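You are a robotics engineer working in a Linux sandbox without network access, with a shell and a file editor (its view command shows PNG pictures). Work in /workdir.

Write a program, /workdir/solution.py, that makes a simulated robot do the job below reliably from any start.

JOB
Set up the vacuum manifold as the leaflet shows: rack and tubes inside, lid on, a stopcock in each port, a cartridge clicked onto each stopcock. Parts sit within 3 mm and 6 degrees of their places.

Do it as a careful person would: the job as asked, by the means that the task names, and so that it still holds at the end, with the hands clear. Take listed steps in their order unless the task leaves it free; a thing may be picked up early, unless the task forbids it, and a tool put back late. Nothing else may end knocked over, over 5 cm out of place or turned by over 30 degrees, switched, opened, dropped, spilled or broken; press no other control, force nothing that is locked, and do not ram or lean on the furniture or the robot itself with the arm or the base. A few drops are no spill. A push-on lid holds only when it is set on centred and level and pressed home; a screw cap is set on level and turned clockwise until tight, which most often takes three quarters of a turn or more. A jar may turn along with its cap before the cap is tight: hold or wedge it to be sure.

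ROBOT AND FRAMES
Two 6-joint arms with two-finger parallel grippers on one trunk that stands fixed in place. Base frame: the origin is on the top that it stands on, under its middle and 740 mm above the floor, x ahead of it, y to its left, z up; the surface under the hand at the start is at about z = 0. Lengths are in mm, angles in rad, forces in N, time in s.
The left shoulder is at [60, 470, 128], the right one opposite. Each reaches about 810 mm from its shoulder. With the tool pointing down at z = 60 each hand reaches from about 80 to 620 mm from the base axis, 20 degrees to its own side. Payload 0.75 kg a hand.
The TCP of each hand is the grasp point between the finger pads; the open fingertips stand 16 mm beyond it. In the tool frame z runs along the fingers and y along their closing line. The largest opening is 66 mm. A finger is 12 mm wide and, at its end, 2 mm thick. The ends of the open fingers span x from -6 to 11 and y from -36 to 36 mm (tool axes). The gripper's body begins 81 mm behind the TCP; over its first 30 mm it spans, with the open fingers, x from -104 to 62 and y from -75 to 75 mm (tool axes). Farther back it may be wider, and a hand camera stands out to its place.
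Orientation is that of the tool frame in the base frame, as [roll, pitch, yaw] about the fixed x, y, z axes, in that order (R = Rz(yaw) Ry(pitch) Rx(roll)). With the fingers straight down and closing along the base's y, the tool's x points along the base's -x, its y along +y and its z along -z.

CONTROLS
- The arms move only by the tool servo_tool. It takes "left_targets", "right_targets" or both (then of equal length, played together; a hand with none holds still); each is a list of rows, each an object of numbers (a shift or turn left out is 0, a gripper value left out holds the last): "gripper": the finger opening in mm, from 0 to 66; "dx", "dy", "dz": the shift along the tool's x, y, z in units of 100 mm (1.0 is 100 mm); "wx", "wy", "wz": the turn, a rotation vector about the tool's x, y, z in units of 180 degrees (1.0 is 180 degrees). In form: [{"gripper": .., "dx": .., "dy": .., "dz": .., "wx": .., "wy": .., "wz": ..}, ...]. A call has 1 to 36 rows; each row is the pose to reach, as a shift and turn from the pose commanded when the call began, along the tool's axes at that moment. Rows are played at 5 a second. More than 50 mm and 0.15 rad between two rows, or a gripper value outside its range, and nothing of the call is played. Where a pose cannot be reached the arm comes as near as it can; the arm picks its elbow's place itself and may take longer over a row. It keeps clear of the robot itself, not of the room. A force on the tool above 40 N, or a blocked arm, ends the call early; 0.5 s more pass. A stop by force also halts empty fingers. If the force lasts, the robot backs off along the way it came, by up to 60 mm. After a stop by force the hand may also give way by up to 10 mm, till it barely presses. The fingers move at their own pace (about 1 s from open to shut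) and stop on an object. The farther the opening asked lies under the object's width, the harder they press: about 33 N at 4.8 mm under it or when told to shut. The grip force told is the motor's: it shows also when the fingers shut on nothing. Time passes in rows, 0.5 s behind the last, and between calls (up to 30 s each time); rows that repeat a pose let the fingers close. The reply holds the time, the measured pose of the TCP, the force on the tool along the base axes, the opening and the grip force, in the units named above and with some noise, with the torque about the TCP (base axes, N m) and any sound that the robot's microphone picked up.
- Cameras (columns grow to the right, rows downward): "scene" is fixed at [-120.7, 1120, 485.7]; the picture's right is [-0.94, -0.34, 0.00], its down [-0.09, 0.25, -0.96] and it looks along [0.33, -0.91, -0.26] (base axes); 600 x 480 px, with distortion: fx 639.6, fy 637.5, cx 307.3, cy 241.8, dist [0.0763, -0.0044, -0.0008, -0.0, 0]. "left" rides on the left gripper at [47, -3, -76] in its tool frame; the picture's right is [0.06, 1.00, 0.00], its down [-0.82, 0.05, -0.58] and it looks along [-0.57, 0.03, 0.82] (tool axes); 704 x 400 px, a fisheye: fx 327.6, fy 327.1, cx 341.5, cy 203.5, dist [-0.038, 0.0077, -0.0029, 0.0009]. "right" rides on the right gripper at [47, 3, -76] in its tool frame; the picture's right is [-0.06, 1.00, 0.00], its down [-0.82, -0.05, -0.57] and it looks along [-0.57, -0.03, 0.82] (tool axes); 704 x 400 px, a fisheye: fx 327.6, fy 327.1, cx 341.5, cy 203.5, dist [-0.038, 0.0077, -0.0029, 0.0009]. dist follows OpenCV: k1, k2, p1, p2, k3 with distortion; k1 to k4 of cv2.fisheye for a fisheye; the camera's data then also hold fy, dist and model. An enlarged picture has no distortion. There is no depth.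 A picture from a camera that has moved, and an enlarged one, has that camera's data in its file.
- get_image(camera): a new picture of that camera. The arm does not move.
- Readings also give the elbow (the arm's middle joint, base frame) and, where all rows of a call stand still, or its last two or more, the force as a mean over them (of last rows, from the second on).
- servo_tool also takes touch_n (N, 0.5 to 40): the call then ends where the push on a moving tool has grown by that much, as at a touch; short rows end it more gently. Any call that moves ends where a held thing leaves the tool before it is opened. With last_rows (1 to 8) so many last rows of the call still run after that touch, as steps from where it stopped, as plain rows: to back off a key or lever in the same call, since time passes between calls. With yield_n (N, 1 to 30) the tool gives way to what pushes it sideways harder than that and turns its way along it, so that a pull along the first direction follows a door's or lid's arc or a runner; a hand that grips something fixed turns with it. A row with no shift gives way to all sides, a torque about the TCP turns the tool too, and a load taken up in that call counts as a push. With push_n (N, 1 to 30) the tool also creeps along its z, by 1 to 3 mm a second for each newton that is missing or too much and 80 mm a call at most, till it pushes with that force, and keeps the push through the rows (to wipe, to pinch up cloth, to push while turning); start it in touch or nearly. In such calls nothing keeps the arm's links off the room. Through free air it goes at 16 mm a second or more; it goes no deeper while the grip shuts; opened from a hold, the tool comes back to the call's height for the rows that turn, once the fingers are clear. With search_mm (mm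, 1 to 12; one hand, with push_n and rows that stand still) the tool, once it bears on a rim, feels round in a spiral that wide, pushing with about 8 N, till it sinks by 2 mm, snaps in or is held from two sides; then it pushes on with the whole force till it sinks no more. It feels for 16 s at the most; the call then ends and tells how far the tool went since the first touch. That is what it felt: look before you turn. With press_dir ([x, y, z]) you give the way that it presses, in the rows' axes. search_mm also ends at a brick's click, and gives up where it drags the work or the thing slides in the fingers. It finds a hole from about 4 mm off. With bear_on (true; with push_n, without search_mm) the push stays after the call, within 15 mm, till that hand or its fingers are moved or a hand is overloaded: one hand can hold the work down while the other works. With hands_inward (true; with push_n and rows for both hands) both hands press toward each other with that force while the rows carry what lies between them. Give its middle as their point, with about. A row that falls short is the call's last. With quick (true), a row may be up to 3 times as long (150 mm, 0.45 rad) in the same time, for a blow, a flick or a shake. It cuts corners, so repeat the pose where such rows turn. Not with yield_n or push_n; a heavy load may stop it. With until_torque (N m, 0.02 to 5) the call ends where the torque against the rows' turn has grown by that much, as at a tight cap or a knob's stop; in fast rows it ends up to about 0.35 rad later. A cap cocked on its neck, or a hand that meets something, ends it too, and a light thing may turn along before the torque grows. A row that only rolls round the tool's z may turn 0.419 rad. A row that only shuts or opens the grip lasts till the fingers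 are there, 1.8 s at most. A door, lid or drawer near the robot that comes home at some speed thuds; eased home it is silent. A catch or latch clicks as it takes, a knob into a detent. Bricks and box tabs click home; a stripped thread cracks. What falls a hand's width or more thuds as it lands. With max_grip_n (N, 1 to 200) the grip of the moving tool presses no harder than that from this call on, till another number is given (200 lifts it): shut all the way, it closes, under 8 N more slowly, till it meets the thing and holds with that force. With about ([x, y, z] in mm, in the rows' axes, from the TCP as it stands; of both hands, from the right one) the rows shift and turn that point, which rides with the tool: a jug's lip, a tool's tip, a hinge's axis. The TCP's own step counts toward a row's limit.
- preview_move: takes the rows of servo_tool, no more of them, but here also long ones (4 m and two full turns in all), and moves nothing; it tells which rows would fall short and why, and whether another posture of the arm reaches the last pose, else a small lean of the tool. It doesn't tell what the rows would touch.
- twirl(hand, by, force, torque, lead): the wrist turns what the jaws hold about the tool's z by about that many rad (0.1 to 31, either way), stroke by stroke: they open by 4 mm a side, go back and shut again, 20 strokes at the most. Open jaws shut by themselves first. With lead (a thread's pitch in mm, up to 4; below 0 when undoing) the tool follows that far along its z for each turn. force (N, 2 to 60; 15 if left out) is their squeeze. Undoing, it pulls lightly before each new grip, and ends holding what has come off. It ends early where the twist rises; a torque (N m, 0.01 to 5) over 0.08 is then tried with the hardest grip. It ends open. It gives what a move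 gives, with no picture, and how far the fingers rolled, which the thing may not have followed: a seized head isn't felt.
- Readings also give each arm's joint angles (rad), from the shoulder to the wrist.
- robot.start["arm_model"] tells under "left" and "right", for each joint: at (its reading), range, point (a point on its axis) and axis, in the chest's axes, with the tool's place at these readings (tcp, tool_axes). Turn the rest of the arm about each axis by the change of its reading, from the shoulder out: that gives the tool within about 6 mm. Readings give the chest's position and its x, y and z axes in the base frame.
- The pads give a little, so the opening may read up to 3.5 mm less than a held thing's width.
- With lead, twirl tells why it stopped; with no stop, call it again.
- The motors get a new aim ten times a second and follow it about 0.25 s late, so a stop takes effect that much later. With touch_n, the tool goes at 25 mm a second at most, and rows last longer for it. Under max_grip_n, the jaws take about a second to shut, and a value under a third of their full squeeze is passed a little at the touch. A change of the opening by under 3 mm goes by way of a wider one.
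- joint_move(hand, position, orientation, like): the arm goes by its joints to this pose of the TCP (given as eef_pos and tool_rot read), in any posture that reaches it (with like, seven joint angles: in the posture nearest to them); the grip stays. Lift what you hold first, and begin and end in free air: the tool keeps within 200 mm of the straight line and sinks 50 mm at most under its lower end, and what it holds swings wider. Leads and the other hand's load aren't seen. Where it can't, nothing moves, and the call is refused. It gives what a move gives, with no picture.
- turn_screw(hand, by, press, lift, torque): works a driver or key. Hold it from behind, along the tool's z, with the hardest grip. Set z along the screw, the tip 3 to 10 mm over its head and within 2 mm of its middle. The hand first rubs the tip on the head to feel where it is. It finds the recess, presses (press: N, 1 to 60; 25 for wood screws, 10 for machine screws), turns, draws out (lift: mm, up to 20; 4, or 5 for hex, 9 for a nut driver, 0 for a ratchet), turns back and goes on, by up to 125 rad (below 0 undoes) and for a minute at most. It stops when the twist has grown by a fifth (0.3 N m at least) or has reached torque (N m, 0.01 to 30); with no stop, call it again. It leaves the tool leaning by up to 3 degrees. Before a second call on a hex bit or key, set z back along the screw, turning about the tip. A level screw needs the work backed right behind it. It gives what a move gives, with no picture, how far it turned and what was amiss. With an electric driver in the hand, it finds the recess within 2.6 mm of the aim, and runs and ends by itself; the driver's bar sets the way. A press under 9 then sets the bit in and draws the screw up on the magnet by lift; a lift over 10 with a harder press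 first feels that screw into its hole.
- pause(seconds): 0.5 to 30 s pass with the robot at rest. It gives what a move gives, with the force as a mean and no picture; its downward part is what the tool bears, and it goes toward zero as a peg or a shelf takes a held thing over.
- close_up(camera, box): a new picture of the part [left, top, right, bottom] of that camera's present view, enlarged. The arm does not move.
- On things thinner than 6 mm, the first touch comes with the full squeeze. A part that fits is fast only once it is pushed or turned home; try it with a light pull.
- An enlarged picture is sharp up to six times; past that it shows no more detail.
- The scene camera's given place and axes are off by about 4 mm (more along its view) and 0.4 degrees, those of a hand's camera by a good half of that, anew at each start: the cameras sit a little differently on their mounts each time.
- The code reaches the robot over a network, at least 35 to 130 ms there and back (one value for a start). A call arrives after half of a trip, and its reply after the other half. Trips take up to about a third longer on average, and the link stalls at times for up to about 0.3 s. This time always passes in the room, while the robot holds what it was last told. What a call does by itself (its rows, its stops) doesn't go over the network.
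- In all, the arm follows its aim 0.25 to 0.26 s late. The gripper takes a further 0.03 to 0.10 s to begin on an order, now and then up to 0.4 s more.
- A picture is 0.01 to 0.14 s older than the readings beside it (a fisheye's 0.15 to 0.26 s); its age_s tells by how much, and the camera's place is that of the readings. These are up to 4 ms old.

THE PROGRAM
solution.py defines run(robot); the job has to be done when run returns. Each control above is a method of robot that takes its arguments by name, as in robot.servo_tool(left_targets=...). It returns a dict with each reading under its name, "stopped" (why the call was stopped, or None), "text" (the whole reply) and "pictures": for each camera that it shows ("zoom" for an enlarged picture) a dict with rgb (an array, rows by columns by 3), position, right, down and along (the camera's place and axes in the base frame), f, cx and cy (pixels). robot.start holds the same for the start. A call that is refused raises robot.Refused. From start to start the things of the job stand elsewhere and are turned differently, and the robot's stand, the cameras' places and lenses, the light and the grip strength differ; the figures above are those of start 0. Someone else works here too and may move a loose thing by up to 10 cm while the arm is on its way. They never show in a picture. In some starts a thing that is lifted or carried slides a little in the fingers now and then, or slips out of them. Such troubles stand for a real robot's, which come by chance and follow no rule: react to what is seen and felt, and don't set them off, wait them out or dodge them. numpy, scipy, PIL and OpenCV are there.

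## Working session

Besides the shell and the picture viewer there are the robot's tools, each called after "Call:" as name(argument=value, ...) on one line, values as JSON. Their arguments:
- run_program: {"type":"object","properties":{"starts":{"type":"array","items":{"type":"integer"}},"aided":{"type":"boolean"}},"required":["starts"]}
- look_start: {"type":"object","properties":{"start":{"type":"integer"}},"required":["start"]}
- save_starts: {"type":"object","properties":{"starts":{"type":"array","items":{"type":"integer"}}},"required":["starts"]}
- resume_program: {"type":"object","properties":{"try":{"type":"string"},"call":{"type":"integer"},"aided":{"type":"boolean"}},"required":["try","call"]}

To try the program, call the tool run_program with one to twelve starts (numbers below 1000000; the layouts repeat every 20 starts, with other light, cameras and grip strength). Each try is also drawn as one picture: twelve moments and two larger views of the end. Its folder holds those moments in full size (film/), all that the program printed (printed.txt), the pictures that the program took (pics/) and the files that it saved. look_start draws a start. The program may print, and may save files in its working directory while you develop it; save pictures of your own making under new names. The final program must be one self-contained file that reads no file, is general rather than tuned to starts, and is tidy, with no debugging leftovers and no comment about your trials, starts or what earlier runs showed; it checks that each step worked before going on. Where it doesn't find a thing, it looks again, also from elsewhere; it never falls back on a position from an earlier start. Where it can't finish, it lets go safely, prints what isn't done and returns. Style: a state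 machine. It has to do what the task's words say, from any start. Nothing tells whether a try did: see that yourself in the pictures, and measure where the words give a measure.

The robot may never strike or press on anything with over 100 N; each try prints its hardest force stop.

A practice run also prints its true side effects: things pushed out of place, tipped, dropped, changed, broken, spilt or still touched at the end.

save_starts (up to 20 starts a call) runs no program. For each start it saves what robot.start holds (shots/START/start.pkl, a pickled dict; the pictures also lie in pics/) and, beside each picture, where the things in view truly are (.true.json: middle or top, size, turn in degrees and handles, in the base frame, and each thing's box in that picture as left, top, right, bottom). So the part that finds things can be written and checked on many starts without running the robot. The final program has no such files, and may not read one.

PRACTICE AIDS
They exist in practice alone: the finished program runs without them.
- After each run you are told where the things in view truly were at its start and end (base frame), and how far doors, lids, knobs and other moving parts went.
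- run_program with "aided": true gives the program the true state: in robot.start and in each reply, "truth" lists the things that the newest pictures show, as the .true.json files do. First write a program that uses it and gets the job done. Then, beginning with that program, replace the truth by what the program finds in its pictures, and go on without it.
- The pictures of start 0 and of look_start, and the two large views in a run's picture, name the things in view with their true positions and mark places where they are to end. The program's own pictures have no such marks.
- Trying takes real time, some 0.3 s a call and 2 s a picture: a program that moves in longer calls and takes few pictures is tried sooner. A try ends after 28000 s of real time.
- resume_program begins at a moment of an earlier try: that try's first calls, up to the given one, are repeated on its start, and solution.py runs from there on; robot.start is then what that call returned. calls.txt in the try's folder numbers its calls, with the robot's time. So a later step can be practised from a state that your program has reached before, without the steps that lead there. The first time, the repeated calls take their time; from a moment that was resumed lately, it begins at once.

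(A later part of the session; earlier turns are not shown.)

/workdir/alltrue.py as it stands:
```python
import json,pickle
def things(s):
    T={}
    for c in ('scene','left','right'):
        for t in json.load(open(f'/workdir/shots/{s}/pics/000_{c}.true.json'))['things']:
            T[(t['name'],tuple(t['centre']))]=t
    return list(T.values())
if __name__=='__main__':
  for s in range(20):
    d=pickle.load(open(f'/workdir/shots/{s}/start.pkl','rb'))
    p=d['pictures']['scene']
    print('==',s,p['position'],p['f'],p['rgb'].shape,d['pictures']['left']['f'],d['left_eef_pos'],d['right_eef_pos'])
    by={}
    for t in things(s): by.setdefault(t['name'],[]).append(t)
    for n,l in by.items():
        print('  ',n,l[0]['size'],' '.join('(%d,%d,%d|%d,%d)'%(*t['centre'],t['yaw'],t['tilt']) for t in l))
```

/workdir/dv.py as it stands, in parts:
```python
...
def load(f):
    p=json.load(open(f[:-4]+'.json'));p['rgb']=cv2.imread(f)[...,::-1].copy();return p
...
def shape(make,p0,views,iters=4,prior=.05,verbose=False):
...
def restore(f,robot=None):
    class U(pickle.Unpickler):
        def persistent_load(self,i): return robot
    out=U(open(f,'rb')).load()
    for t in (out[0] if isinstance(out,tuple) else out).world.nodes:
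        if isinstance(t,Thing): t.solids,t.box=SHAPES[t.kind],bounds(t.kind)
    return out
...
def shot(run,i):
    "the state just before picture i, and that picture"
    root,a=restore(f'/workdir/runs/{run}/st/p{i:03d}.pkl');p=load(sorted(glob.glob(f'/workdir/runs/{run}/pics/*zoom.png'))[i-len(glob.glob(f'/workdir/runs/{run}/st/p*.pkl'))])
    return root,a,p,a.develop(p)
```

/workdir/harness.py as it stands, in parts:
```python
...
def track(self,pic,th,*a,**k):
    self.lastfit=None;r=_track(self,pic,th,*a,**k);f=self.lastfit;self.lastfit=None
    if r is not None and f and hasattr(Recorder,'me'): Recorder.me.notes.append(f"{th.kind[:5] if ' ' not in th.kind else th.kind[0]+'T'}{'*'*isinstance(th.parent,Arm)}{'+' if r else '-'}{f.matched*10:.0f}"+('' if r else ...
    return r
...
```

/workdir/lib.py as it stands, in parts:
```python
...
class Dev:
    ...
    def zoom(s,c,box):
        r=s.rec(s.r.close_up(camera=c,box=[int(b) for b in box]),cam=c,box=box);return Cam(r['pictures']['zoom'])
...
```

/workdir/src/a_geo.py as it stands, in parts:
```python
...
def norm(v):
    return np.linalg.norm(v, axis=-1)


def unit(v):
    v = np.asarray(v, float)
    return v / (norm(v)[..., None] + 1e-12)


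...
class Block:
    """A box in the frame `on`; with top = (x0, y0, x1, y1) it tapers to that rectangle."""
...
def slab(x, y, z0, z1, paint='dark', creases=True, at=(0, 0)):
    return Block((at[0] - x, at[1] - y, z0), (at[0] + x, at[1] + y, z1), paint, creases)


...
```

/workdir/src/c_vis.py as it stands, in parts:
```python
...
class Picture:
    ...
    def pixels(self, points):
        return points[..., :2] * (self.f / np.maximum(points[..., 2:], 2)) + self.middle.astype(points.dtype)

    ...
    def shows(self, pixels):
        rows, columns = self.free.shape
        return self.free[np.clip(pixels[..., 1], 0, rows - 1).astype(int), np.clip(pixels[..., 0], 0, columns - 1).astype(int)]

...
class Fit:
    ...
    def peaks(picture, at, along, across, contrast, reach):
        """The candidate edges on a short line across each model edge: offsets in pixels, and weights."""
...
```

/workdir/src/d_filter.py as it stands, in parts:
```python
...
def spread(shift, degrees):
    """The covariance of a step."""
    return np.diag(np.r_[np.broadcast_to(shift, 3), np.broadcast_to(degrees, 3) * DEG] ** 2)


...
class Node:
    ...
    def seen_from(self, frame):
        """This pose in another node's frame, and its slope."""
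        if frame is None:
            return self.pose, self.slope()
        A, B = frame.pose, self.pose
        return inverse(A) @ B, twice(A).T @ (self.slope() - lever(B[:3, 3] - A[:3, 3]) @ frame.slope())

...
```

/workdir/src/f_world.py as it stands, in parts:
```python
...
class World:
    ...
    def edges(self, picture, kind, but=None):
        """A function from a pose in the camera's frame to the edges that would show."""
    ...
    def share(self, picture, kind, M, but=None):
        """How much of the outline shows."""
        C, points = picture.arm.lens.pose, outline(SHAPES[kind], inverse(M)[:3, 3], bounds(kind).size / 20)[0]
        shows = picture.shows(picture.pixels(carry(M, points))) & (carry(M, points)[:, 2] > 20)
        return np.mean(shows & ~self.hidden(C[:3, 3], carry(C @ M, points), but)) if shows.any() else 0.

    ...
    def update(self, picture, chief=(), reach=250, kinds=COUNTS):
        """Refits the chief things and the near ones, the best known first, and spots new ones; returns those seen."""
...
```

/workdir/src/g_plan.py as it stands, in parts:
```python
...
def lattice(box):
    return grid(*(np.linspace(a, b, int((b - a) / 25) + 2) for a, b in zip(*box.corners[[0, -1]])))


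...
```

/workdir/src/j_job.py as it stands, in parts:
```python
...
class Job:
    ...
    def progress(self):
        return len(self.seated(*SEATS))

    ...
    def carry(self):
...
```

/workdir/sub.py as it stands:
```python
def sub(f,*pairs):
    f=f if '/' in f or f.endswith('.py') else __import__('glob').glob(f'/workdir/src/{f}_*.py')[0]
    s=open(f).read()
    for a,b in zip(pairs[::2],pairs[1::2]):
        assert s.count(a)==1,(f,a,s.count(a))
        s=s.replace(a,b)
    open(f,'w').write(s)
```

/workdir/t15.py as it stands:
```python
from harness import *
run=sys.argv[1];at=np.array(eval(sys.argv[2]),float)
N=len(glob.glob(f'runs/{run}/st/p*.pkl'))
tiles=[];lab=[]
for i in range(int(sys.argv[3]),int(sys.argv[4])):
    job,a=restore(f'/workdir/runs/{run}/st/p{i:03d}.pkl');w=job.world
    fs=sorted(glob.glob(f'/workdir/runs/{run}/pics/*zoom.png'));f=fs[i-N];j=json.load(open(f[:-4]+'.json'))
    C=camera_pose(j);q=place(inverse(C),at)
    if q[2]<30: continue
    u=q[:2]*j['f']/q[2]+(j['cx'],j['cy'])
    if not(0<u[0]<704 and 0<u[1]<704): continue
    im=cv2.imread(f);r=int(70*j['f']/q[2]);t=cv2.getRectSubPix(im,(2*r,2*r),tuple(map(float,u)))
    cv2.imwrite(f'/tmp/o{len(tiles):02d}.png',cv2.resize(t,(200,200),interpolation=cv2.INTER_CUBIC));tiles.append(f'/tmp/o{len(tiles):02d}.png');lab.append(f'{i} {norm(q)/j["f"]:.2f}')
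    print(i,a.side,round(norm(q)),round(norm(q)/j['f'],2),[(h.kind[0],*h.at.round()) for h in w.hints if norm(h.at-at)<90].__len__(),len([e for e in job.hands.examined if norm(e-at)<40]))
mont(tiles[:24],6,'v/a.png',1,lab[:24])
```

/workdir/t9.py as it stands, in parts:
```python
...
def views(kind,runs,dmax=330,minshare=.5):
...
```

```bash
cd /workdir; cut -c1-150 runs/032_start105/log.txt | sed -n '1,26p'; echo ...; cut -c1-150 runs/032_start105/log.txt | tail -12; echo;  cut -c1-170 runs/032_start104/log.txt | grep -E '==|check|!!' | sed -n '1,50p'
```

```text
c0 p0 6s begin 
c4 p0 11s survey cpu9 finge*+10
c6 p1 22s survey finge*+9 tT+8 pT+9 lid+9 rack+9
c8 p2 34s survey finge*+10 leafl+6 tT+8 pT+9 lid+8 rack-5(c0.3l0.3s0)
c11 p3 48s survey leafl+7 tT+8 rack+9
c14 p4 61s survey finge*+8 leafl+6 pT+6 lid+7
c17 p5 72s survey tT+6 pT+8 lid+8 rack+9
c20 p6 83s survey leafl+8 pT-6(c0.6l0.3s1) lid+9
c23 p7 96s survey leafl+7 tT+7 pT+8 rack+9
c26 p8 111s survey leafl+7 tT+8 pT+7 lid+9 rack+7
c29 p9 125s survey leafl+8 tT+9 pT+9 rack+9
c32 p10 137s survey leafl+7 tT+8 pT+7 lid+10
c35 p11 149s survey leafl+8 tT+8 rack-5(c0.5l0.4s0)
c38 p12 157s survey leafl+8 tT+8 rack+8
c40 p13 165s survey leafl+7 tT+7 rack-4(c0.2l0.6s0)
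c42 p14 176s survey leafl+7 pT+8 lid+8
c45 p15 186s survey leafl+7 pT+6 lid+9
c47 p16 192s survey leafl+8 tT+8 pT+7
c49 p17 200s survey leafl+7 tT+7 pT+7 rack+7
c51 p18 214s survey leafl+9 tT+8 rack+10
c54 p19 222s survey leafl+7 tT+6 pT+9 rack-5(c0.3l0.5s0)
c56 p20 226s survey leafl+7 tT+6 pT+8
c58 p21 233s survey leafl+8 tT+8 rack+9
c60 p22 243s survey leafl+8 pT+7
c63 p23 248s survey leafl+7 tT+8 pT+7 lid+9 rack+8
c65 p24 254s survey leafl+6 pT+7 lid+8
...
c365 p131 977s recover 
c366 p131 979s lift (0.5 0.4 0.3)(-0.1 -0.2 0.0) gap 31.7 lid*+7 leafl-7(c0.7l0.1s0)
c368 p132 983s carry (0.4 1.3 17.3)(0.1 -0.0 0.2) lid*+8 pT+9 tank+7 rack+6
c370 p133 987s lay (-0.1 -1.0 -0.5)(-0.0 -0.1 -0.0) 
c371 p133 992s release (0.0 -0.8 -0.4)(-0.0 -0.1 0.1) 
c373 p133 992s check (0.5 0.4 -0.4)(0.0 -0.0 -0.1) pT+10 tank+7 lid+8
c374 p134 992s choose 
c374 p134 996s finish 
!! not done: 1 of 1 lid(s) not seen in place
!! not done: 6 of 6 stopcock(s) not seen in place
!! not done: 6 of 6 cartridge(s) not seen in place
c375 p134 996s report 

c45 p21 138s choose == rack at (182.6 260.1 52.9) left cost 3.0 tilt 15 seat (0.0 0.0 14.5) 
c72 p29 213s check (1.5 0.1 0.5)(-0.2 -0.1 0.4) tT+6 pT+6 tank+7 rack+10 tube+8 stopc-2(c0.2l0.1s0)
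c73 p30 213s choose == tube at (387.0 296.9 48.7) left cost 3.0 tilt 15 seat (82.0 0.0 4.0) 
c95 p36 274s check (-0.6 0.2 0.6)(-0.2 -0.2 -0.0) tank+8 rack+10 tube+8 stopc+7
c96 p37 274s choose == rack at (330.8 -0.8 62.6) left cost 2.9 tilt 15 seat (0.0 0.0 14.5) 
c111 p41 308s check (0.7 1.6 0.5)(0.1 0.2 0.0) tT+6 pT+7 tank+8 rack+10 tube+8 tube+8 stopc+8
c112 p42 308s choose == tube at (373.4 175.4 49.1) left cost 2.8 tilt 15 seat (52.0 0.0 4.0) 
c134 p48 366s check (0.5 -0.2 0.4)(-0.1 -0.3 -0.7) tank-6(c0.4l0.4s1) rack+10 tube+9
c135 p49 366s choose == tube at (305.2 307.7 49.4) left cost 2.4 tilt 0 seat (22.0 0.0 4.0) 
c165 p58 447s check (0.2 -0.6 1.2)(-0.2 -0.1 0.2) tank+8 rack+9 tube+10 tube+10
c166 p59 447s choose == rack at (332.4 -0.3 63.7) left cost 3.0 tilt 15 seat (0.0 0.0 14.5) 
c189 p65 506s check (0.2 -0.3 1.1)(-0.0 0.1 0.1) tT+7 pT+7 tank+9 rack+10 tube+7 tube+8 tube+7 stopc+8
c190 p66 506s choose == tube at (382.2 236.2 47.1) left cost 2.3 tilt 0 seat (-22.0 0.0 4.0) 
c212 p72 557s check (0.9 0.4 1.0)(0.0 -0.5 0.1) tank+10 rack+9 tube+9
c213 p73 557s choose == tube at (289.0 185.4 50.4) left cost 2.3 tilt 0 seat (-52.0 0.0 4.0) 
c239 p80 616s check (0.1 0.8 0.7)(0.2 -0.4 -0.0) tank+9 rack+10 tube+9
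c240 p81 616s choose == tube at (297.2 245.6 48.9) left cost 2.6 tilt 0 seat (-82.0 0.0 4.0) 
c262 p87 670s check (-0.1 -1.3 0.7)(-0.2 -0.3 -0.2) tank+8 rack+8 tube+9
c268 p90 682s choose == lid at (242.4 -279.1 23.7) right cost 2.3 tilt 0 seat (0.0 0.0 114.0) 
!! release: the right arm cannot go straight there
!! recover: the right arm cannot go straight there
c302 p100 760s choose == lid at (336.9 -2.5 137.1) left cost 3.1 tilt 15 seat (0.0 0.0 114.0) 
!! the lid did not go in
!! the lid did not go in
!! the lid did not go in
!! jammed: taking it out for a new approach
!! the lid did not go in
!! the lid did not go in
!! the lid did not go in
!! jammed: taking it out for a new approach
c378 p124 921s check (0.1 -1.1 -0.1)(-0.1 0.2 -0.1) lid+8
c379 p125 921s choose == stopcock at (488.8 -24.3 17.9) right cost 5.7 tilt 30 seat (22.0 0.0 18.8) cpu7 
c407 p134 992s check (0.0 -0.4 0.2)(-0.1 0.6 -8.3) lid+8 stopc+8
c408 p135 992s choose == lid at (332.1 -1.5 134.8) left cost 2.5 tilt 15 seat (0.0 0.0 114.0) 
c424 p139 1030s check (2.1 -0.6 -0.2)(-0.0 0.5 -0.3) lid+9 stopc+10
c425 p140 1030s choose == stopcock at (310.4 -0.8 151.6) left cost 3.0 tilt 15 seat (22.0 0.0 18.8) 
c441 p144 1062s check (-0.8 -0.6 -0.4)(-0.1 0.7 -0.6) lid+8 stopc+9
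c442 p145 1062s choose == lid at (331.4 -2.8 134.8) left cost 2.5 tilt 15 seat (0.0 0.0 114.0) 
c457 p149 1094s check (2.1 1.6 -0.8)(0.2 0.3 -0.2) lid+8 stopc+9
c458 p150 1094s choose == stopcock at (404.0 -303.0 22.3) right cost 3.0 tilt 15 seat (-82.0 0.0 18.8) cpu5 
c488 p158 1170s check (-0.9 -1.1 -2.1)(-0.3 0.6 -0.3) leafl+7 tank+9 lid+10 stopc+9
c489 p159 1170s choose == stopcock at (412.3 8.7 149.0) left cost 2.9 tilt 15 seat (-82.0 0.0 18.8) 
c493 p160 1182s choose == stopcock at (411.3 -99.3 17.4) right cost 3.0 tilt 15 seat (-52.0 0.0 18.8) 
c515 p166 1237s check (-0.6 -1.4 -2.5)(-0.0 0.3 -1.0) leafl+9 lid+9 stopc+9 stopc+9
c516 p167 1237s choose == stopcock at (413.1 8.8 149.7) left cost 3.2 tilt 15 seat (-82.0 0.0 18.8) 
c520 p168 1248s choose == stopcock at (319.2 -156.2 19.4) right cost 2.7 tilt 0 seat (52.0 0.0 18.8) 
c543 p174 1311s check (0.0 -0.1 -0.4)(-0.1 -0.1 -0.0) lid+9 stopc+9 stopc+9
c544 p175 1311s choose == stopcock at (117.2 -134.5 11.8) right cost 2.7 tilt 0 seat (82.0 0.0 18.8) 
c566 p181 1366s check (0.1 0.3 -0.2)(0.3 -0.1 -0.5) lid+10 stopc+9 stopc+9
!! choose: no way to move a stopcock
```

```bash
cd /workdir; cut -c1-170 runs/032_start105/log.txt | sed -n '27,48p'; echo ...; cut -c1-170 runs/032_start105/log.txt | sed -n '/== lid/,$p' | head -40; python - <<'E'
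from alltrue import things
for t in things(5):
    if 'tank' in t['name']: print(t)
E
```

```text
c67 p25 268s survey tT+8 rack+10
c70 p26 279s search cpu7 pT+7 lid+9 pT+6 pT-5(c0.5l0.3s0) cartr+9
c76 p30 289s search pT-4(c0.4l0.2s1) cartr+9 cartr+8
c78 p31 292s search 
c80 p32 296s search leafl-7(c0.7l0.1s0)
c83 p34 303s search pT+8 lid+9
c86 p36 309s search pT+7 stopc+7
c88 p37 314s search leafl+10
c90 p38 318s search leafl-8(c0.8l0.0s1)
c92 p39 318s search 
FOUND [1, 1, 1, 1, 0, 1, 6, 4, 5]
c92 p39 318s choose 
c92 p39 332s survey leafl+8 tT+7 pT+8 lid+8 rack+8
c95 p40 341s search pT+7
c98 p41 341s search 
c98 p41 341s choose 
c98 p41 349s survey leafl+7 tT+8 pT+9 rack-5(c0.4l0.4s0)
c101 p42 357s search pT+6 cartr+9
c104 p43 361s search leafl+8 pT+8 leafl-6(c0.6l0.1s2) stopc+10
c107 p45 361s search 
c107 p45 361s choose 
c107 p45 368s survey leafl+7 pT+6
...
c326 p114 872s choose == lid at (191.8 -280.3 24.1) right cost 2.7 tilt 0 seat (0.0 0.0 114.0) 
c326 p114 885s approach (-2.1 -2.4 67.5)(0.4 -0.2 0.3) gap 41.8 pT+9 tank+7 lid+9
c331 p115 888s close_in (-0.1 0.1 25.4)(-0.0 -0.2 -0.2) gap 41.8 pT+9 tank+8 lid+8 rack-5(c0.7l0.6s0)
c333 p116 893s grasp (0.3 0.0 -0.5)(-0.0 -0.1 0.2) gap 31.7 
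c335 p116 898s lift (0.5 0.3 0.2)(-0.2 -0.1 0.0) gap 31.7 lid*+8 pT+7 tank+7 rack+6 cartr+9
c337 p117 908s carry (71.0 24.8 82.3)(18.5 -9.0 3.5) lid*+7 tank-6(c0.5l0.3s1) rack+9 lid*+8 tank-6(c0.6l0.1s1)
c341 p119 975s find_owner cpu25 lid*+7 leafl+7 pT+8 rack+10 lid*+7 leafl+7 tT-5(c0.5l0.5s2) pT+7 rack+9 lid*+7 leafl+6 tT+9 pT+8 lid*+7 pT+9 rack+9 lid*+7 leafl+7 pT+8 ra
c365 p131 975s give_up 
c365 p131 977s recover 
c366 p131 979s lift (0.5 0.4 0.3)(-0.1 -0.2 0.0) gap 31.7 lid*+7 leafl-7(c0.7l0.1s0)
c368 p132 983s carry (0.4 1.3 17.3)(0.1 -0.0 0.2) lid*+8 pT+9 tank+7 rack+6
c370 p133 987s lay (-0.1 -1.0 -0.5)(-0.0 -0.1 -0.0) 
c371 p133 992s release (0.0 -0.8 -0.4)(-0.0 -0.1 0.1) 
c373 p133 992s check (0.5 0.4 -0.4)(0.0 -0.0 -0.1) pT+10 tank+7 lid+8
c374 p134 992s choose 
c374 p134 996s finish 
!! not done: 1 of 1 lid(s) not seen in place
!! not done: 6 of 6 stopcock(s) not seen in place
!! not done: 6 of 6 cartridge(s) not seen in place
c375 p134 996s report 
{'name': 'vacuum tank', 'centre': [280.0, 9.0, 61.0], 'size': [224.0, 112.0, 121.0], 'yaw': -89.0, 'tilt': 0, 'foot_top_z': [0.0, 121.0], 'box': [546, -23, 693, 128]}
```

```bash
cd /workdir; python t15.py 032_start105 "(290,9,60)" 0 24 >/dev/null; sed -i 's/r=int(70\*/r=int(float(os.environ.get("R",70))*/' t15.py; R=150 python t15.py 032_start105 "(290,9,60)" 0 24 | wc -l
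```

```text
19
```

View /workdir/v/a.png

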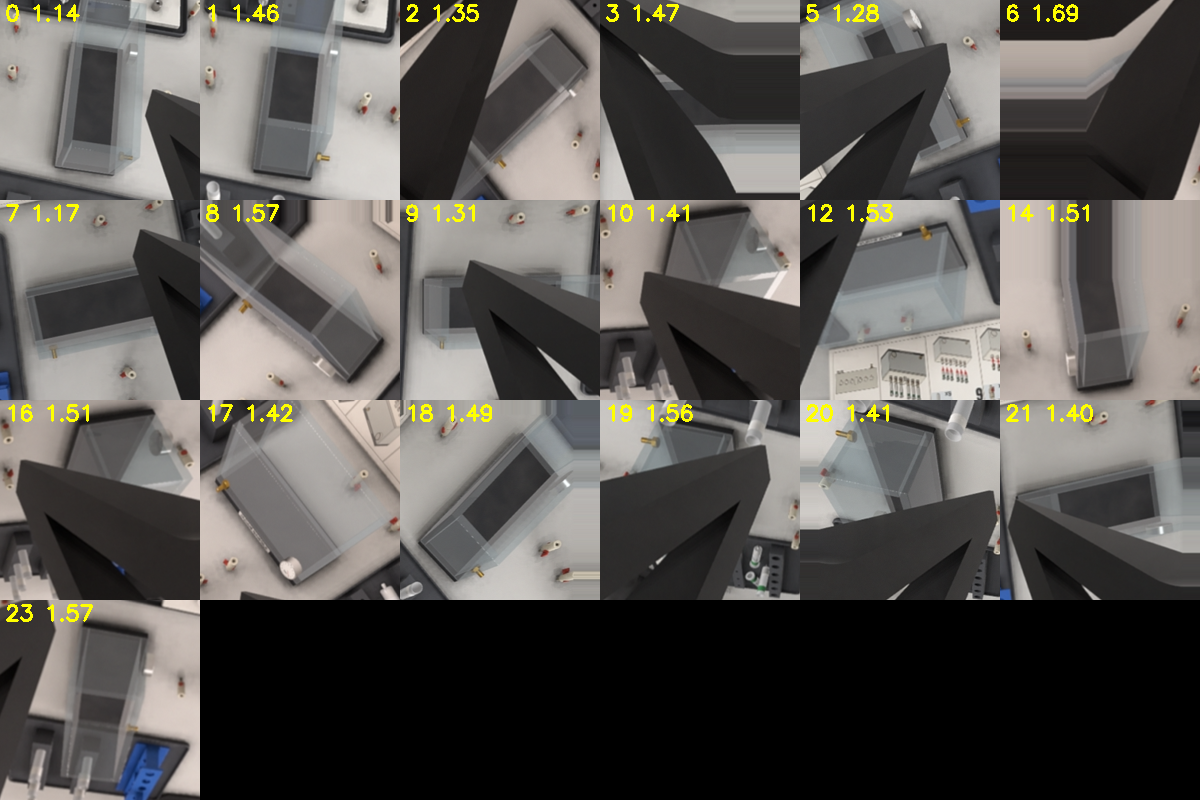

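```bash
cd /workdir; cat t12.py; cat t13.py | head -40; grep -n 'inspect\|carry' runs/032_start103/log.txt | head -8 | cut -c1-160; ls runs/032_start103/pics | head -3
```

```text
from harness import *
def marks(pic,w,t,M,rgb,k=1.):
    P,T,S,C=w.edges(pic,t.kind,t)(M);Q=carry(M,P);at=pic.pixels(Q);kk=pic.shows(at);P,T,S,C,Q,at=P[kk],T[kk],S[kk],C[kk],Q[kk],at[kk]
    al=unit(pic.pixels(carry(M,P+.1*T))-at);n=al[:,::-1]*[-1,1];n*=np.sign(((pic.pixels(carry(M,P+.1*S))-at)*n).sum(1))[:,None]
    off,st=Fit.peaks(pic,at,al,n,C,5);tol=max(1.1,.2*pic.f/M[2,3]);good=((np.abs(off)<tol)&(st>0)).any(1)
    lo=np.maximum(at.min(0)-25,0).astype(int);hi=(at.max(0)+25).astype(int);k=440/max(hi-lo)
    img=cv2.resize((255*(rgb[lo[1]:hi[1],lo[0]:hi[0],::-1]/255.)**.75).astype(np.uint8),None,fx=k,fy=k,interpolation=cv2.INTER_CUBIC)
    for u,g in zip((at-lo+.5)*k-.5,good): cv2.circle(img,(int(u[0]*16),int(u[1]*16)),14,(0,200,0) if g else (255,0,255),-1,cv2.LINE_AA,4)
    out=np.zeros((450,450,3),np.uint8);out[:img.shape[0],:img.shape[1]]=img[:450,:450];return out
if __name__=='__main__':
  fs=[]
  for run,i in (('029_start80',1),('022_start80',8),('022_start80',9),('022_start80',11),('022_start80',14),('022_start80',15),('029_start80',6),('029_start80',25)):
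    job,a,p,pic=shot(run,i);w=job.world;w.update(pic)
    t=job.move.part if job.move.part.kind=='stopcock' else job.move.seat.owner
    f=f'/tmp/o{len(fs):02d}.png';cv2.imwrite(f,marks(pic,w,t,t.seen_from(a.lens)[0],p['rgb']));fs.append(f)
  mont(fs,4,'v/a.png',1,[str(i) for i in range(len(fs))])
from harness import *
vs=[]
for run,ii in (('029_start80',(0,1,3,4,6,13,17,18,24,25,27)),('022_start80',range(7,21)),('020_start80',range(6,17)),('019_start61',range(5,20)),('019_start63',range(5,20))):
  for i in ii:
    try: job,a,p,pic=shot(run,i)
    except Exception as e: continue
    w=job.world
    for t in w.nodes:
        if isinstance(t,Thing): t.solids,t.box=SHAPES[t.kind],bounds(t.kind)
    for t in w.update(pic,('stopcock',)):
        M=t.seen_from(a.lens)[0]
        if t.kind=='stopcock' and w.share(pic,t.kind,M,t)>.8 and pic.f/M[2,3]>3.5: vs.append(dict(pic=pic,M=M,S=spread(3,5)))
print(len(vs))
def mk(rp,zb,r,zt,y0,y1,zc,rb,hx,hy,h0,h1): return [post(rp, 0, zb, 'cream', (True, False)), post(r, zb, zt, 'cream'),Rod((0, y0, zc), (0, y1, zc), rb, 'red'), Block((-hx, hy, h0), (hx, y1, h1), 'red', False)]
p0=[2.9,11,6.2,36.9,7.4,-8.4,18,4,1.4,-13.8,12,23.9]
print(*shape(mk,p0,vs,4,prior=3),sep='\n');print(np.round([v['fit'].matched for v in vs],2))
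16:c35 p17 111s inspect leafl+8 pT+8 tank+7 lid+10 cartr+9 cartr+8 stopc+9 stopc+7 stopc-6(c0.6l0.3s0)
18:c37 p18 123s inspect leafl-7(c0.7l0.1s1) tT+6 tank+6 rack+6 cartr+7 stopc+8 stopc+8 stopc+7
24:c50 p22 162s carry (-2.1 3.2 124.4)(0.2 0.2 0.0) cpu7 rack*+9 leafl+8 tank+7 rack*+9 tank+7 rack*+9 leafl+7 tank+6
35:c77 p31 237s carry (0.0 0.5 65.4)(0.1 -0.1 -0.1) cpu8 tube*+9 tank-4(c0.4l0.0s4) rack-5(c0.0l0.1s1) tank+6 rack+10 tube*+9 tank-6(c0.6l0.1s0) rack-7(c0.3l0.5
58:c128 p47 371s carry (-0.4 -1.2 74.6)(-0.5 0.4 0.1) cpu8 tube*+8 tank-2(c0.2l0.1s1) rack-4(c0.5l0.1s4) tank+6 rack+7 tube+9 tube*+8 tank-6(c0.6l0.4s1) rack+9
69:c155 p56 426s carry (0.7 -0.2 70.9)(-0.2 -0.2 0.1) tube*+9 tank+6 rack+9 cartr+9
82:c183 p64 497s carry (-2.0 2.1 69.4)(-0.1 -0.0 -0.5) tube*+8 tank+6 rack+8 cartr+9
101:c222 p76 591s carry (-2.5 1.0 71.3)(-0.3 0.2 -0.2) tube*+8 tank+6 rack+8 tube+8
000_left.json
000_left.png
000_right.json
```

```bash
cd /workdir; cat > t17.py <<'E'
from harness import *
def marks(pic,w,t,M,rgb,size=640):
    P,T,S,C=w.edges(pic,t.kind,t)(M);Q=carry(M,P);at=pic.pixels(Q);kk=pic.shows(at);P,T,S,C,Q,at=P[kk],T[kk],S[kk],C[kk],Q[kk],at[kk]
    al=unit(pic.pixels(carry(M,P+.1*T))-at);n=al[:,::-1]*[-1,1];n*=np.sign(((pic.pixels(carry(M,P+.1*S))-at)*n).sum(1))[:,None]
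    off,st=Fit.peaks(pic,at,al,n,C,5);tol=max(1.1,.25*pic.f/M[2,3]);good=((np.abs(off)<tol)&(st>0)).any(1)
    lo=np.maximum(at.min(0)-15,0).astype(int);hi=np.minimum(at.max(0)+15,704).astype(int);k=size/max(hi-lo)
    img=cv2.resize((255*(rgb[lo[1]:hi[1],lo[0]:hi[0],::-1]/255.)**.75).astype(np.uint8),None,fx=k,fy=k,interpolation=cv2.INTER_CUBIC);raw=img.copy()
    for u,g in zip((at-lo+.5)*k-.5,good): cv2.circle(img,(int(u[0]*16),int(u[1]*16)),14,(0,200,0) if g else (255,0,255),-1,cv2.LINE_AA,4)
    def pad(img): out=np.zeros((size,size,3),np.uint8);out[:img.shape[0],:img.shape[1]]=img[:size,:size];return out
    return pad(raw),pad(img)
if __name__=='__main__':
  kind=sys.argv[1];out=[]
  for a_ in sys.argv[2:]:
    run,i=a_.split(':');run=run if '_' in run else '032_start'+run
    job,a,p,pic=shot(run,int(i));w=job.world;w.update(pic,[w.the(kind)]);t=w.the(kind)
    out.append(np.vstack(marks(pic,w,t,t.seen_from(a.lens)[0],p['rgb'])))
  cv2.imwrite('v/a.png',np.hstack(out))
E
python t17.py tank 103:17 103:18 103:22
```

```text
(no output)
```

View /workdir/v/a.png

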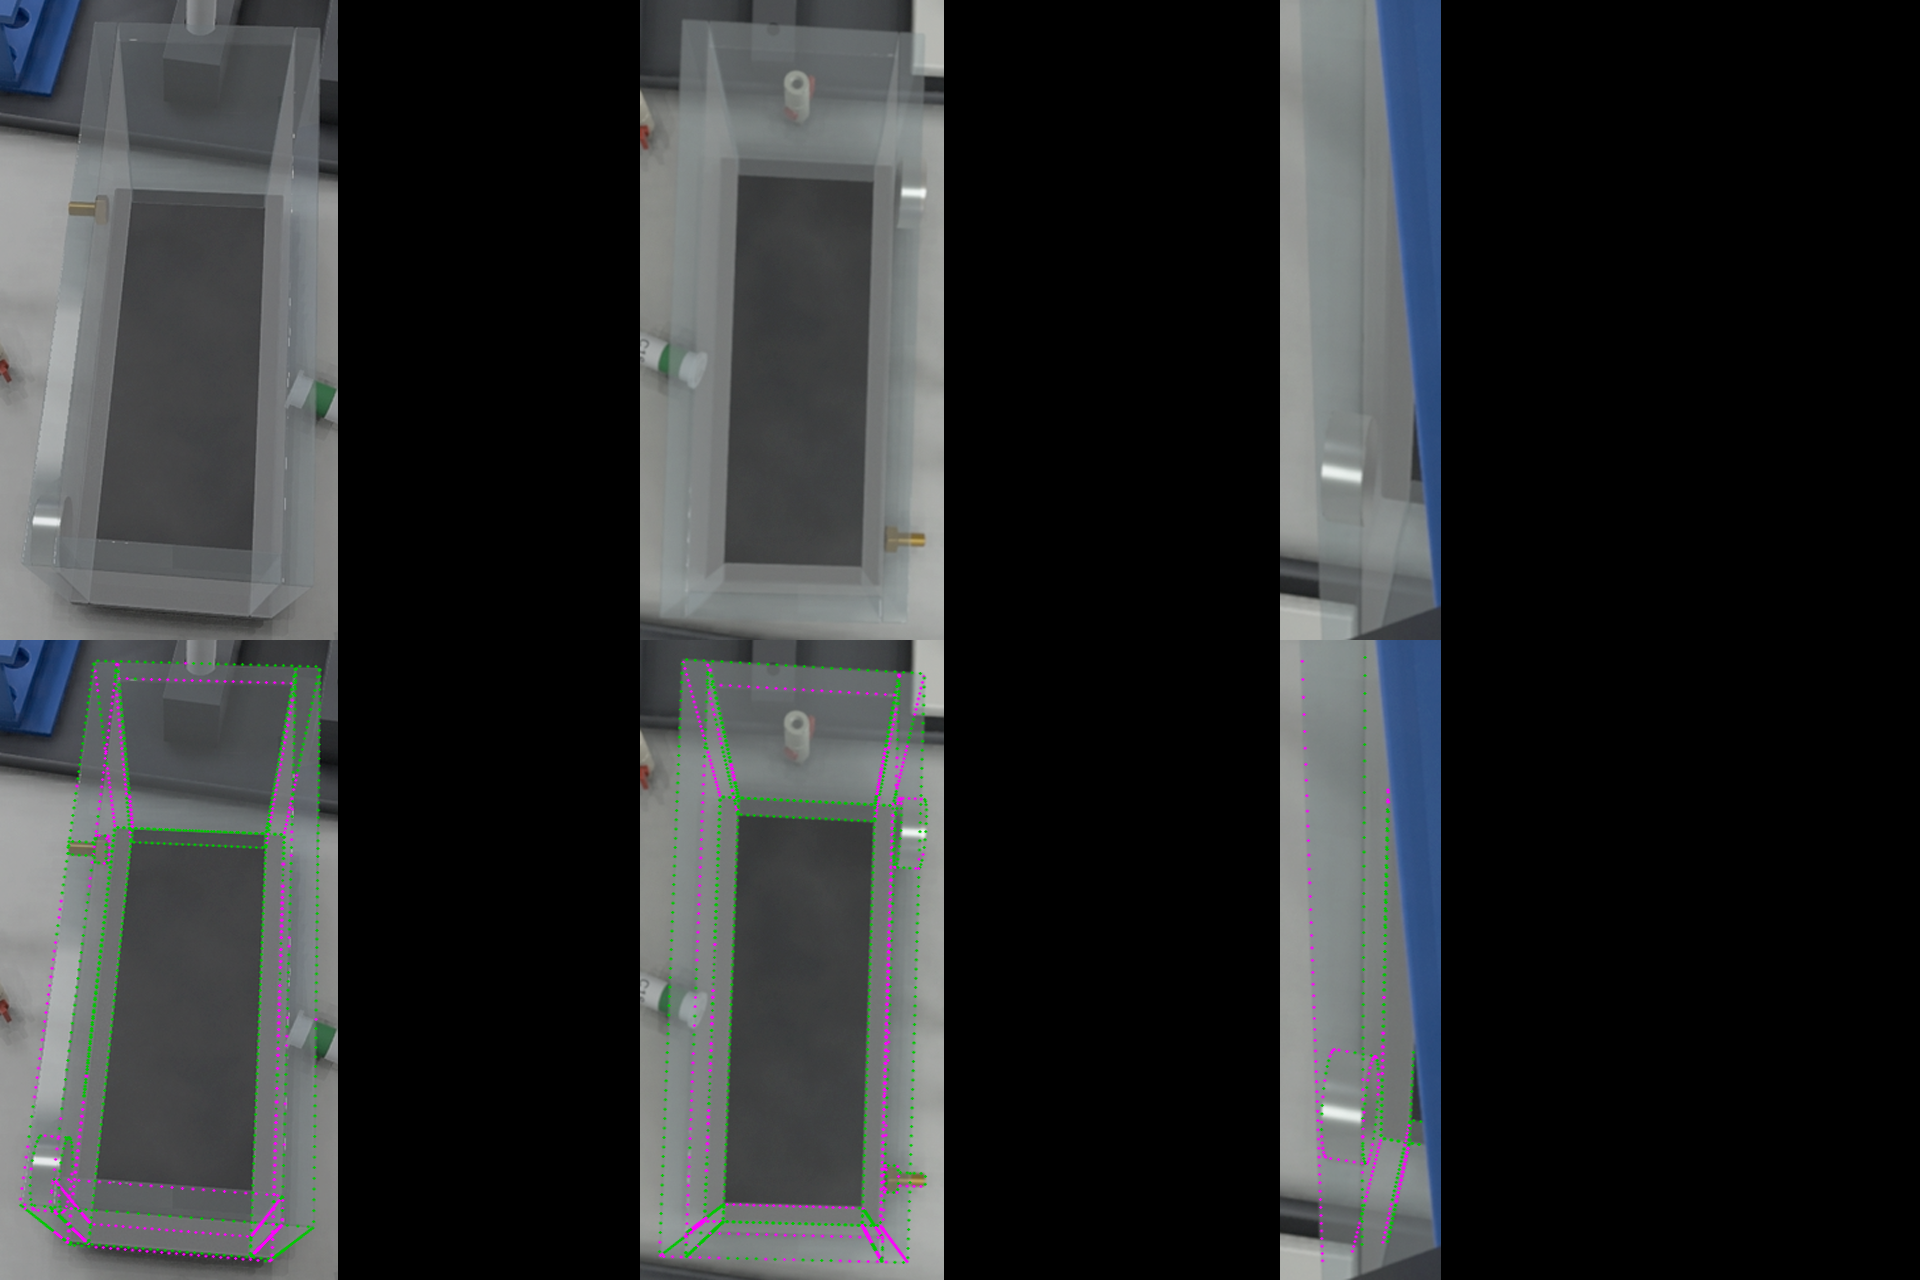

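```bash
cd /workdir; cat > collect.py <<'E'
"collects (run, picture) pairs in which a kind shows well"
from harness import *
out={}
for n in (100,101,102,103,104,105,107,108):
    run=f'032_start{n}';N=len(glob.glob(f'runs/{run}/st/p*.pkl'));fs=sorted(glob.glob(f'/workdir/runs/{run}/pics/*zoom.png'))
    for i in range(N):
        job,a=restore(f'/workdir/runs/{run}/st/p{i:03d}.pkl');w=job.world;j=json.load(open(fs[i-N][:-4]+'.json'))
        if not np.isfinite(a.reading).all(): continue
        for t in w.things:
            if t.kind in('tank','lid','rack'):
                M=t.seen_from(a.lens)[0];Q=carry(M,lattice(t.box));u=Q[:,:2]*j['f']/Q[:,2:]+(j['cx'],j['cy'])
                sh=((u>0)&(u<704)).all(1).mean()
                out.setdefault(t.kind,[]).append((run,i,sh,j['f']/norm(Q.mean(0)),job.progress(),a.held.kind if a.held else None,isinstance(t.parent,Arm)))
pickle.dump(out,open('views.pkl','wb'))
print({k:sum(v[2]>.8 for v in out[k]) for k in out})
E
python collect.py; cat sub.py
```

```text
{'rack': np.int64(173), 'lid': np.int64(154), 'tank': np.int64(150)}
def sub(f,*pairs):
    f=f if '/' in f or f.endswith('.py') else __import__('glob').glob(f'/workdir/src/{f}_*.py')[0]
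    s=open(f).read()
    for a,b in zip(pairs[::2],pairs[1::2]):
        assert s.count(a)==1,(f,a,s.count(a))
        s=s.replace(a,b)
    open(f,'w').write(s)
```

```bash
cd /workdir; python - <<'E'
from sub import sub
sub('a',"if self.paint == 'glass' or facing[f] != facing[g] or (facing[f] and self.creases):","if facing[f] != facing[g] or (facing[f] and self.creases):")
E
cat > t18.py <<'E'
from harness import *
V=pickle.load(open('views.pkl','rb'))['tank'];vs=[]
for run,i,sh,mag,prog,held,_ in V:
    if sh>.85 and mag>1.3 and prog==0 and not held:
        job,a,p,pic=shot(run,i);w=job.world;t=w.the('tank');w.track(pic,t,2);M=t.seen_from(a.lens)[0]
        if w.share(pic,'tank',M,t)>.8: vs.append(dict(pic=pic,M=M,S=spread(3,1)));print(run,i,round(mag,1),end='; ')
print(len(vs))
def mk(ox,oy,ix,iy,z0,z1,top,bx,by,fx,fy,nx,nz,nl,nr,gx,gz,gl,gr,cr=False):
    return [slab(bx, by, z0, z1, 'dark', False), slab(fx, fy, 0, z0, 'dark', False),
             *(Block((-ox,min(s*iy,s*oy),z1),(ox,max(s*iy,s*oy),top),'glass',cr) for s in (-1,1)),
             *(Block((min(s*ix,s*ox),-iy,z1),(max(s*ix,s*ox),iy,top),'glass',cr) for s in (-1,1)),
             Rod((nx, -46, nz), (nx, -52, nz), 6.8, 'brass'), Rod((nx, -52, nz), (nx, -nl, nz), nr, 'brass'),
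             Rod((gx, -46, gz), (gx, -gl, gz), gr, 'white'), Block((-42, -46.3, 4.5), (42, -46, 13), 'white', False)]
p0=[112,46,102.5,36.3,3,14.5,121,112,46,108,42,-86.4,30,66,3.3,86,39.5,58,16]
print(*shape(mk,p0,vs,5,prior=1),sep='\n');print(np.round([v['fit'].matched for v in vs],2))
E
python t18.py
```

```text
032_start100 21 1.7; 032_start100 22 1.7; 032_start101 23 1.6; 032_start101 24 1.7; 032_start102 23 1.7; 032_start102 24 1.7; 032_start103 17 1.7; 032_start103 18 1.7; 032_start104 19 1.7; 032_start104 20 1.6; 032_start105 47 1.7; 032_start105 48 1.7; 032_start107 21 1.7; 032_start107 22 1.7; 032_start108 23 1.7; 032_start108 24 1.7; 16
[111.91  45.94 102.32  35.97   2.84  14.69 121.01 111.28  45.15 108.    42.   -86.03  29.99  65.78   3.08  86.04  40.16  57.84  16.46]
[0.21 0.1  0.19 0.07 1.   0.54 0.46 0.22 0.11 1.   1.   0.24 0.59 0.32 0.16 0.28 0.62 0.2  0.23]
[0.85 0.74 0.85 0.81 0.76 0.83 0.81 0.87 0.85 0.84 0.77 0.81 0.8  0.86 0.9  0.88]
```

```bash
cd /workdir; for c in "103 (485,-241,9)" "104 (531,-397,12)" "107 (418,-149,12)"; do set -- $c; R=45 python t15.py 032_start$1 "$2" 0 40 | awk '$4<.45' | head -3; cp v/a.png v/b$1.png; done; python - <<'E'
import cv2,numpy as np
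ims=[cv2.imread(f'/workdir/v/b{n}.png') for n in (103,104,107)]
cv2.imwrite('/workdir/v/a.png',np.vstack([i[:600] for i in ims]))
E
```

```text
10 right 292 0.21 2 1
11 right 327 0.38 2 0
13 right 280 0.2 2 1
14 right 326 0.24 3 0
15 right 327 0.23 2 0
35 left 320 0.4 0 0
```

View /workdir/v/a.png

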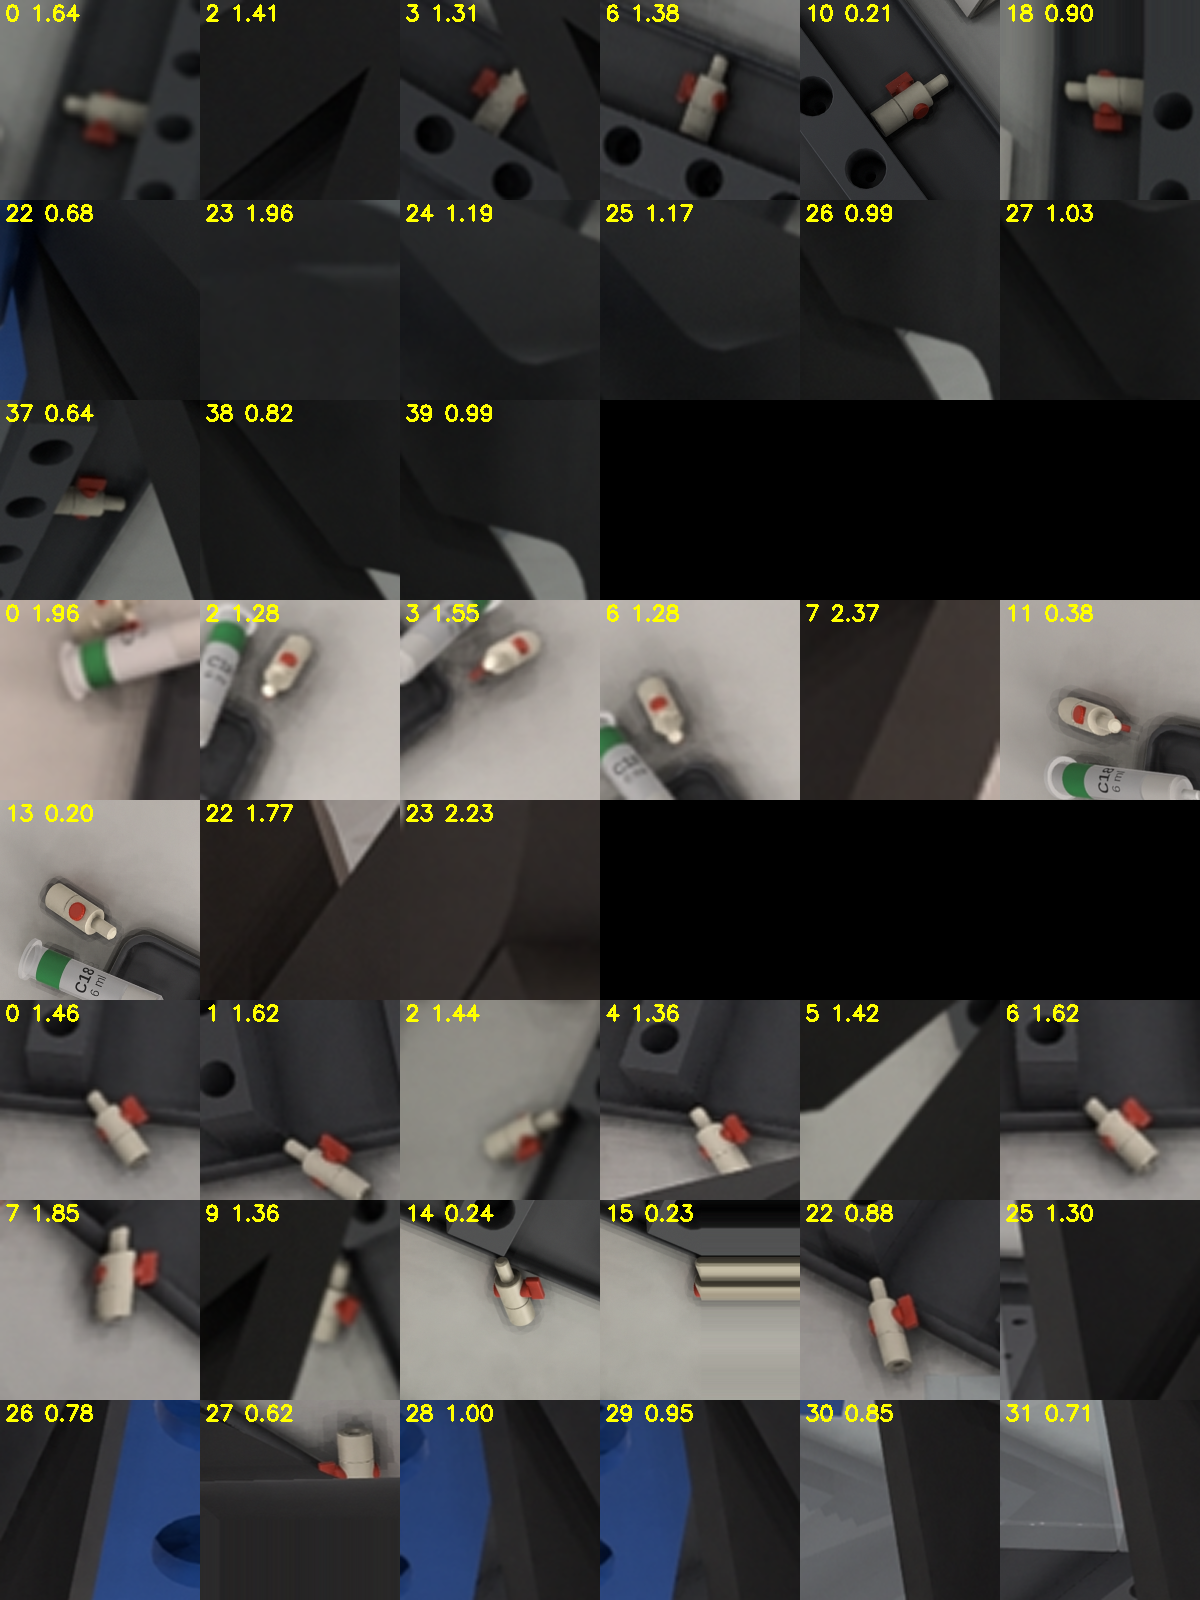

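```bash
cd /workdir; cp -r src src_bak2; python - <<'E'
from sub import sub
sub('b',"""    'tank': [slab(112, 46, 3, 14.5, 'dark', False), slab(108, 42, 0, 3, 'dark', False),
             *(slab(112, 4.8, 14.5, 121, 'glass', at=(0, y)) for y in (-41.1, 41.1)),
             *(slab(4.5, 36.3, 14.5, 121, 'glass', at=(x, 0)) for x in (-107.5, 107.5)),
             Rod((-86.4, -46, 30), (-86.4, -52, 30), 6.8, 'brass'), Rod((-86.4, -52, 30), (-86.4, -66, 30), 3.3, 'brass'),
             Rod((86, -46, 39.5), (86, -58, 39.5), 16, 'white'),""","""    'tank': [slab(112, 46, 3, 14.5, 'dark', False), slab(108, 42, 0, 3, 'dark', False),
             *(slab(112, 5, 14.5, 121, 'glass', False, (0, y)) for y in (-41, 41)),
             *(slab(5, 36, 14.5, 121, 'glass', False, (x, 0)) for x in (-107, 107)),
             Rod((-86, -46, 30), (-86, -52, 30), 6.8, 'brass'), Rod((-86, -52, 30), (-86, -66, 30), 3.1, 'brass'),
             Rod((86, -46, 40), (86, -58, 40), 16.4, 'white'),""")
E
python - <<'E'
import pickle
V=pickle.load(open('/workdir/views.pkl','rb'))['tank']
print([(r[-3:],i,round(m,1),p,h) for r,i,sh,m,p,h,_ in V if sh>.8 and m>1.75][:60])
E
python t17.py tank 100:21 102:24 108:23
```

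```text
[('100', 89, np.float64(2.2), 7, None), ('100', 90, np.float64(2.1), 7, None), ('100', 94, np.float64(2.2), 7, 'lid'), ('101', 91, np.float64(2.2), 7, None), ('101', 92, np.float64(1.8), 7, None), ('103', 92, np.float64(2.2), 7, None), ('103', 93, np.float64(1.8), 7, None), ('103', 104, np.float64(2.2), 7, 'lid'), ('103', 106, np.float64(2.0), 7, 'lid'), ('103', 107, np.float64(2.1), 7, 'lid'), ('103', 108, np.float64(1.9), 7, 'lid'), ('103', 109, np.float64(2.0), 7, 'lid'), ('103', 111, np.float64(2.3), 7, 'lid'), ('103', 112, np.float64(2.1), 7, 'lid'), ('103', 113, np.float64(2.2), 7, 'lid'), ('103', 114, np.float64(2.1), 7, 'lid'), ('103', 115, np.float64(2.2), 7, 'lid'), ('103', 116, np.float64(2.0), 7, 'lid'), ('103', 119, np.float64(1.9), 7, 'lid'), ('103', 120, np.float64(2.0), 7, 'lid'), ('103', 121, np.float64(2.2), 7, 'lid'), ('103', 122, np.float64(2.3), 8, None), ('104', 88, np.float64(2.0), 7, None), ('104', 89, np.float64(1.8), 7, None), ('104', 93, np.float64(1.8), 7, 'lid'), ('104', 94, np.float64(2.0), 7, 'lid'), ('104', 109, np.float64(2.0), 7, 'lid'), ('104', 110, np.float64(1.9), 7, 'lid'), ('105', 55, np.float64(1.8), 0, 'rack'), ('105', 112, np.float64(2.1), 7, None), ('105', 113, np.float64(1.8), 7, None), ('107', 26, np.float64(2.0), 0, 'rack'), ('107', 83, np.float64(1.8), 7, None), ('107', 84, np.float64(2.0), 7, None), ('107', 89, np.float64(2.1), 7, 'lid'), ('108', 28, np.float64(2.0), 0, 'rack'), ('108', 29, np.float64(1.8), 0, 'rack'), ('108', 32, np.float64(3.0), 0, 'rack'), ('108', 35, np.float64(2.3), 1, None), ('108', 45, np.float64(2.1), 2, None), ('108', 46, np.float64(2.6), 2, None), ('108', 47, np.float64(3.1), 2, 'rack'), ('108', 48, np.float64(3.1), 2, 'rack'), ('108', 49, np.float64(2.4), 2, None), ('108', 50, np.float64(2.1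), 2, None), ('108', 101, np.float64(2.2), 7, None), ('108', 102, np.float64(1.8), 7, None)]
```

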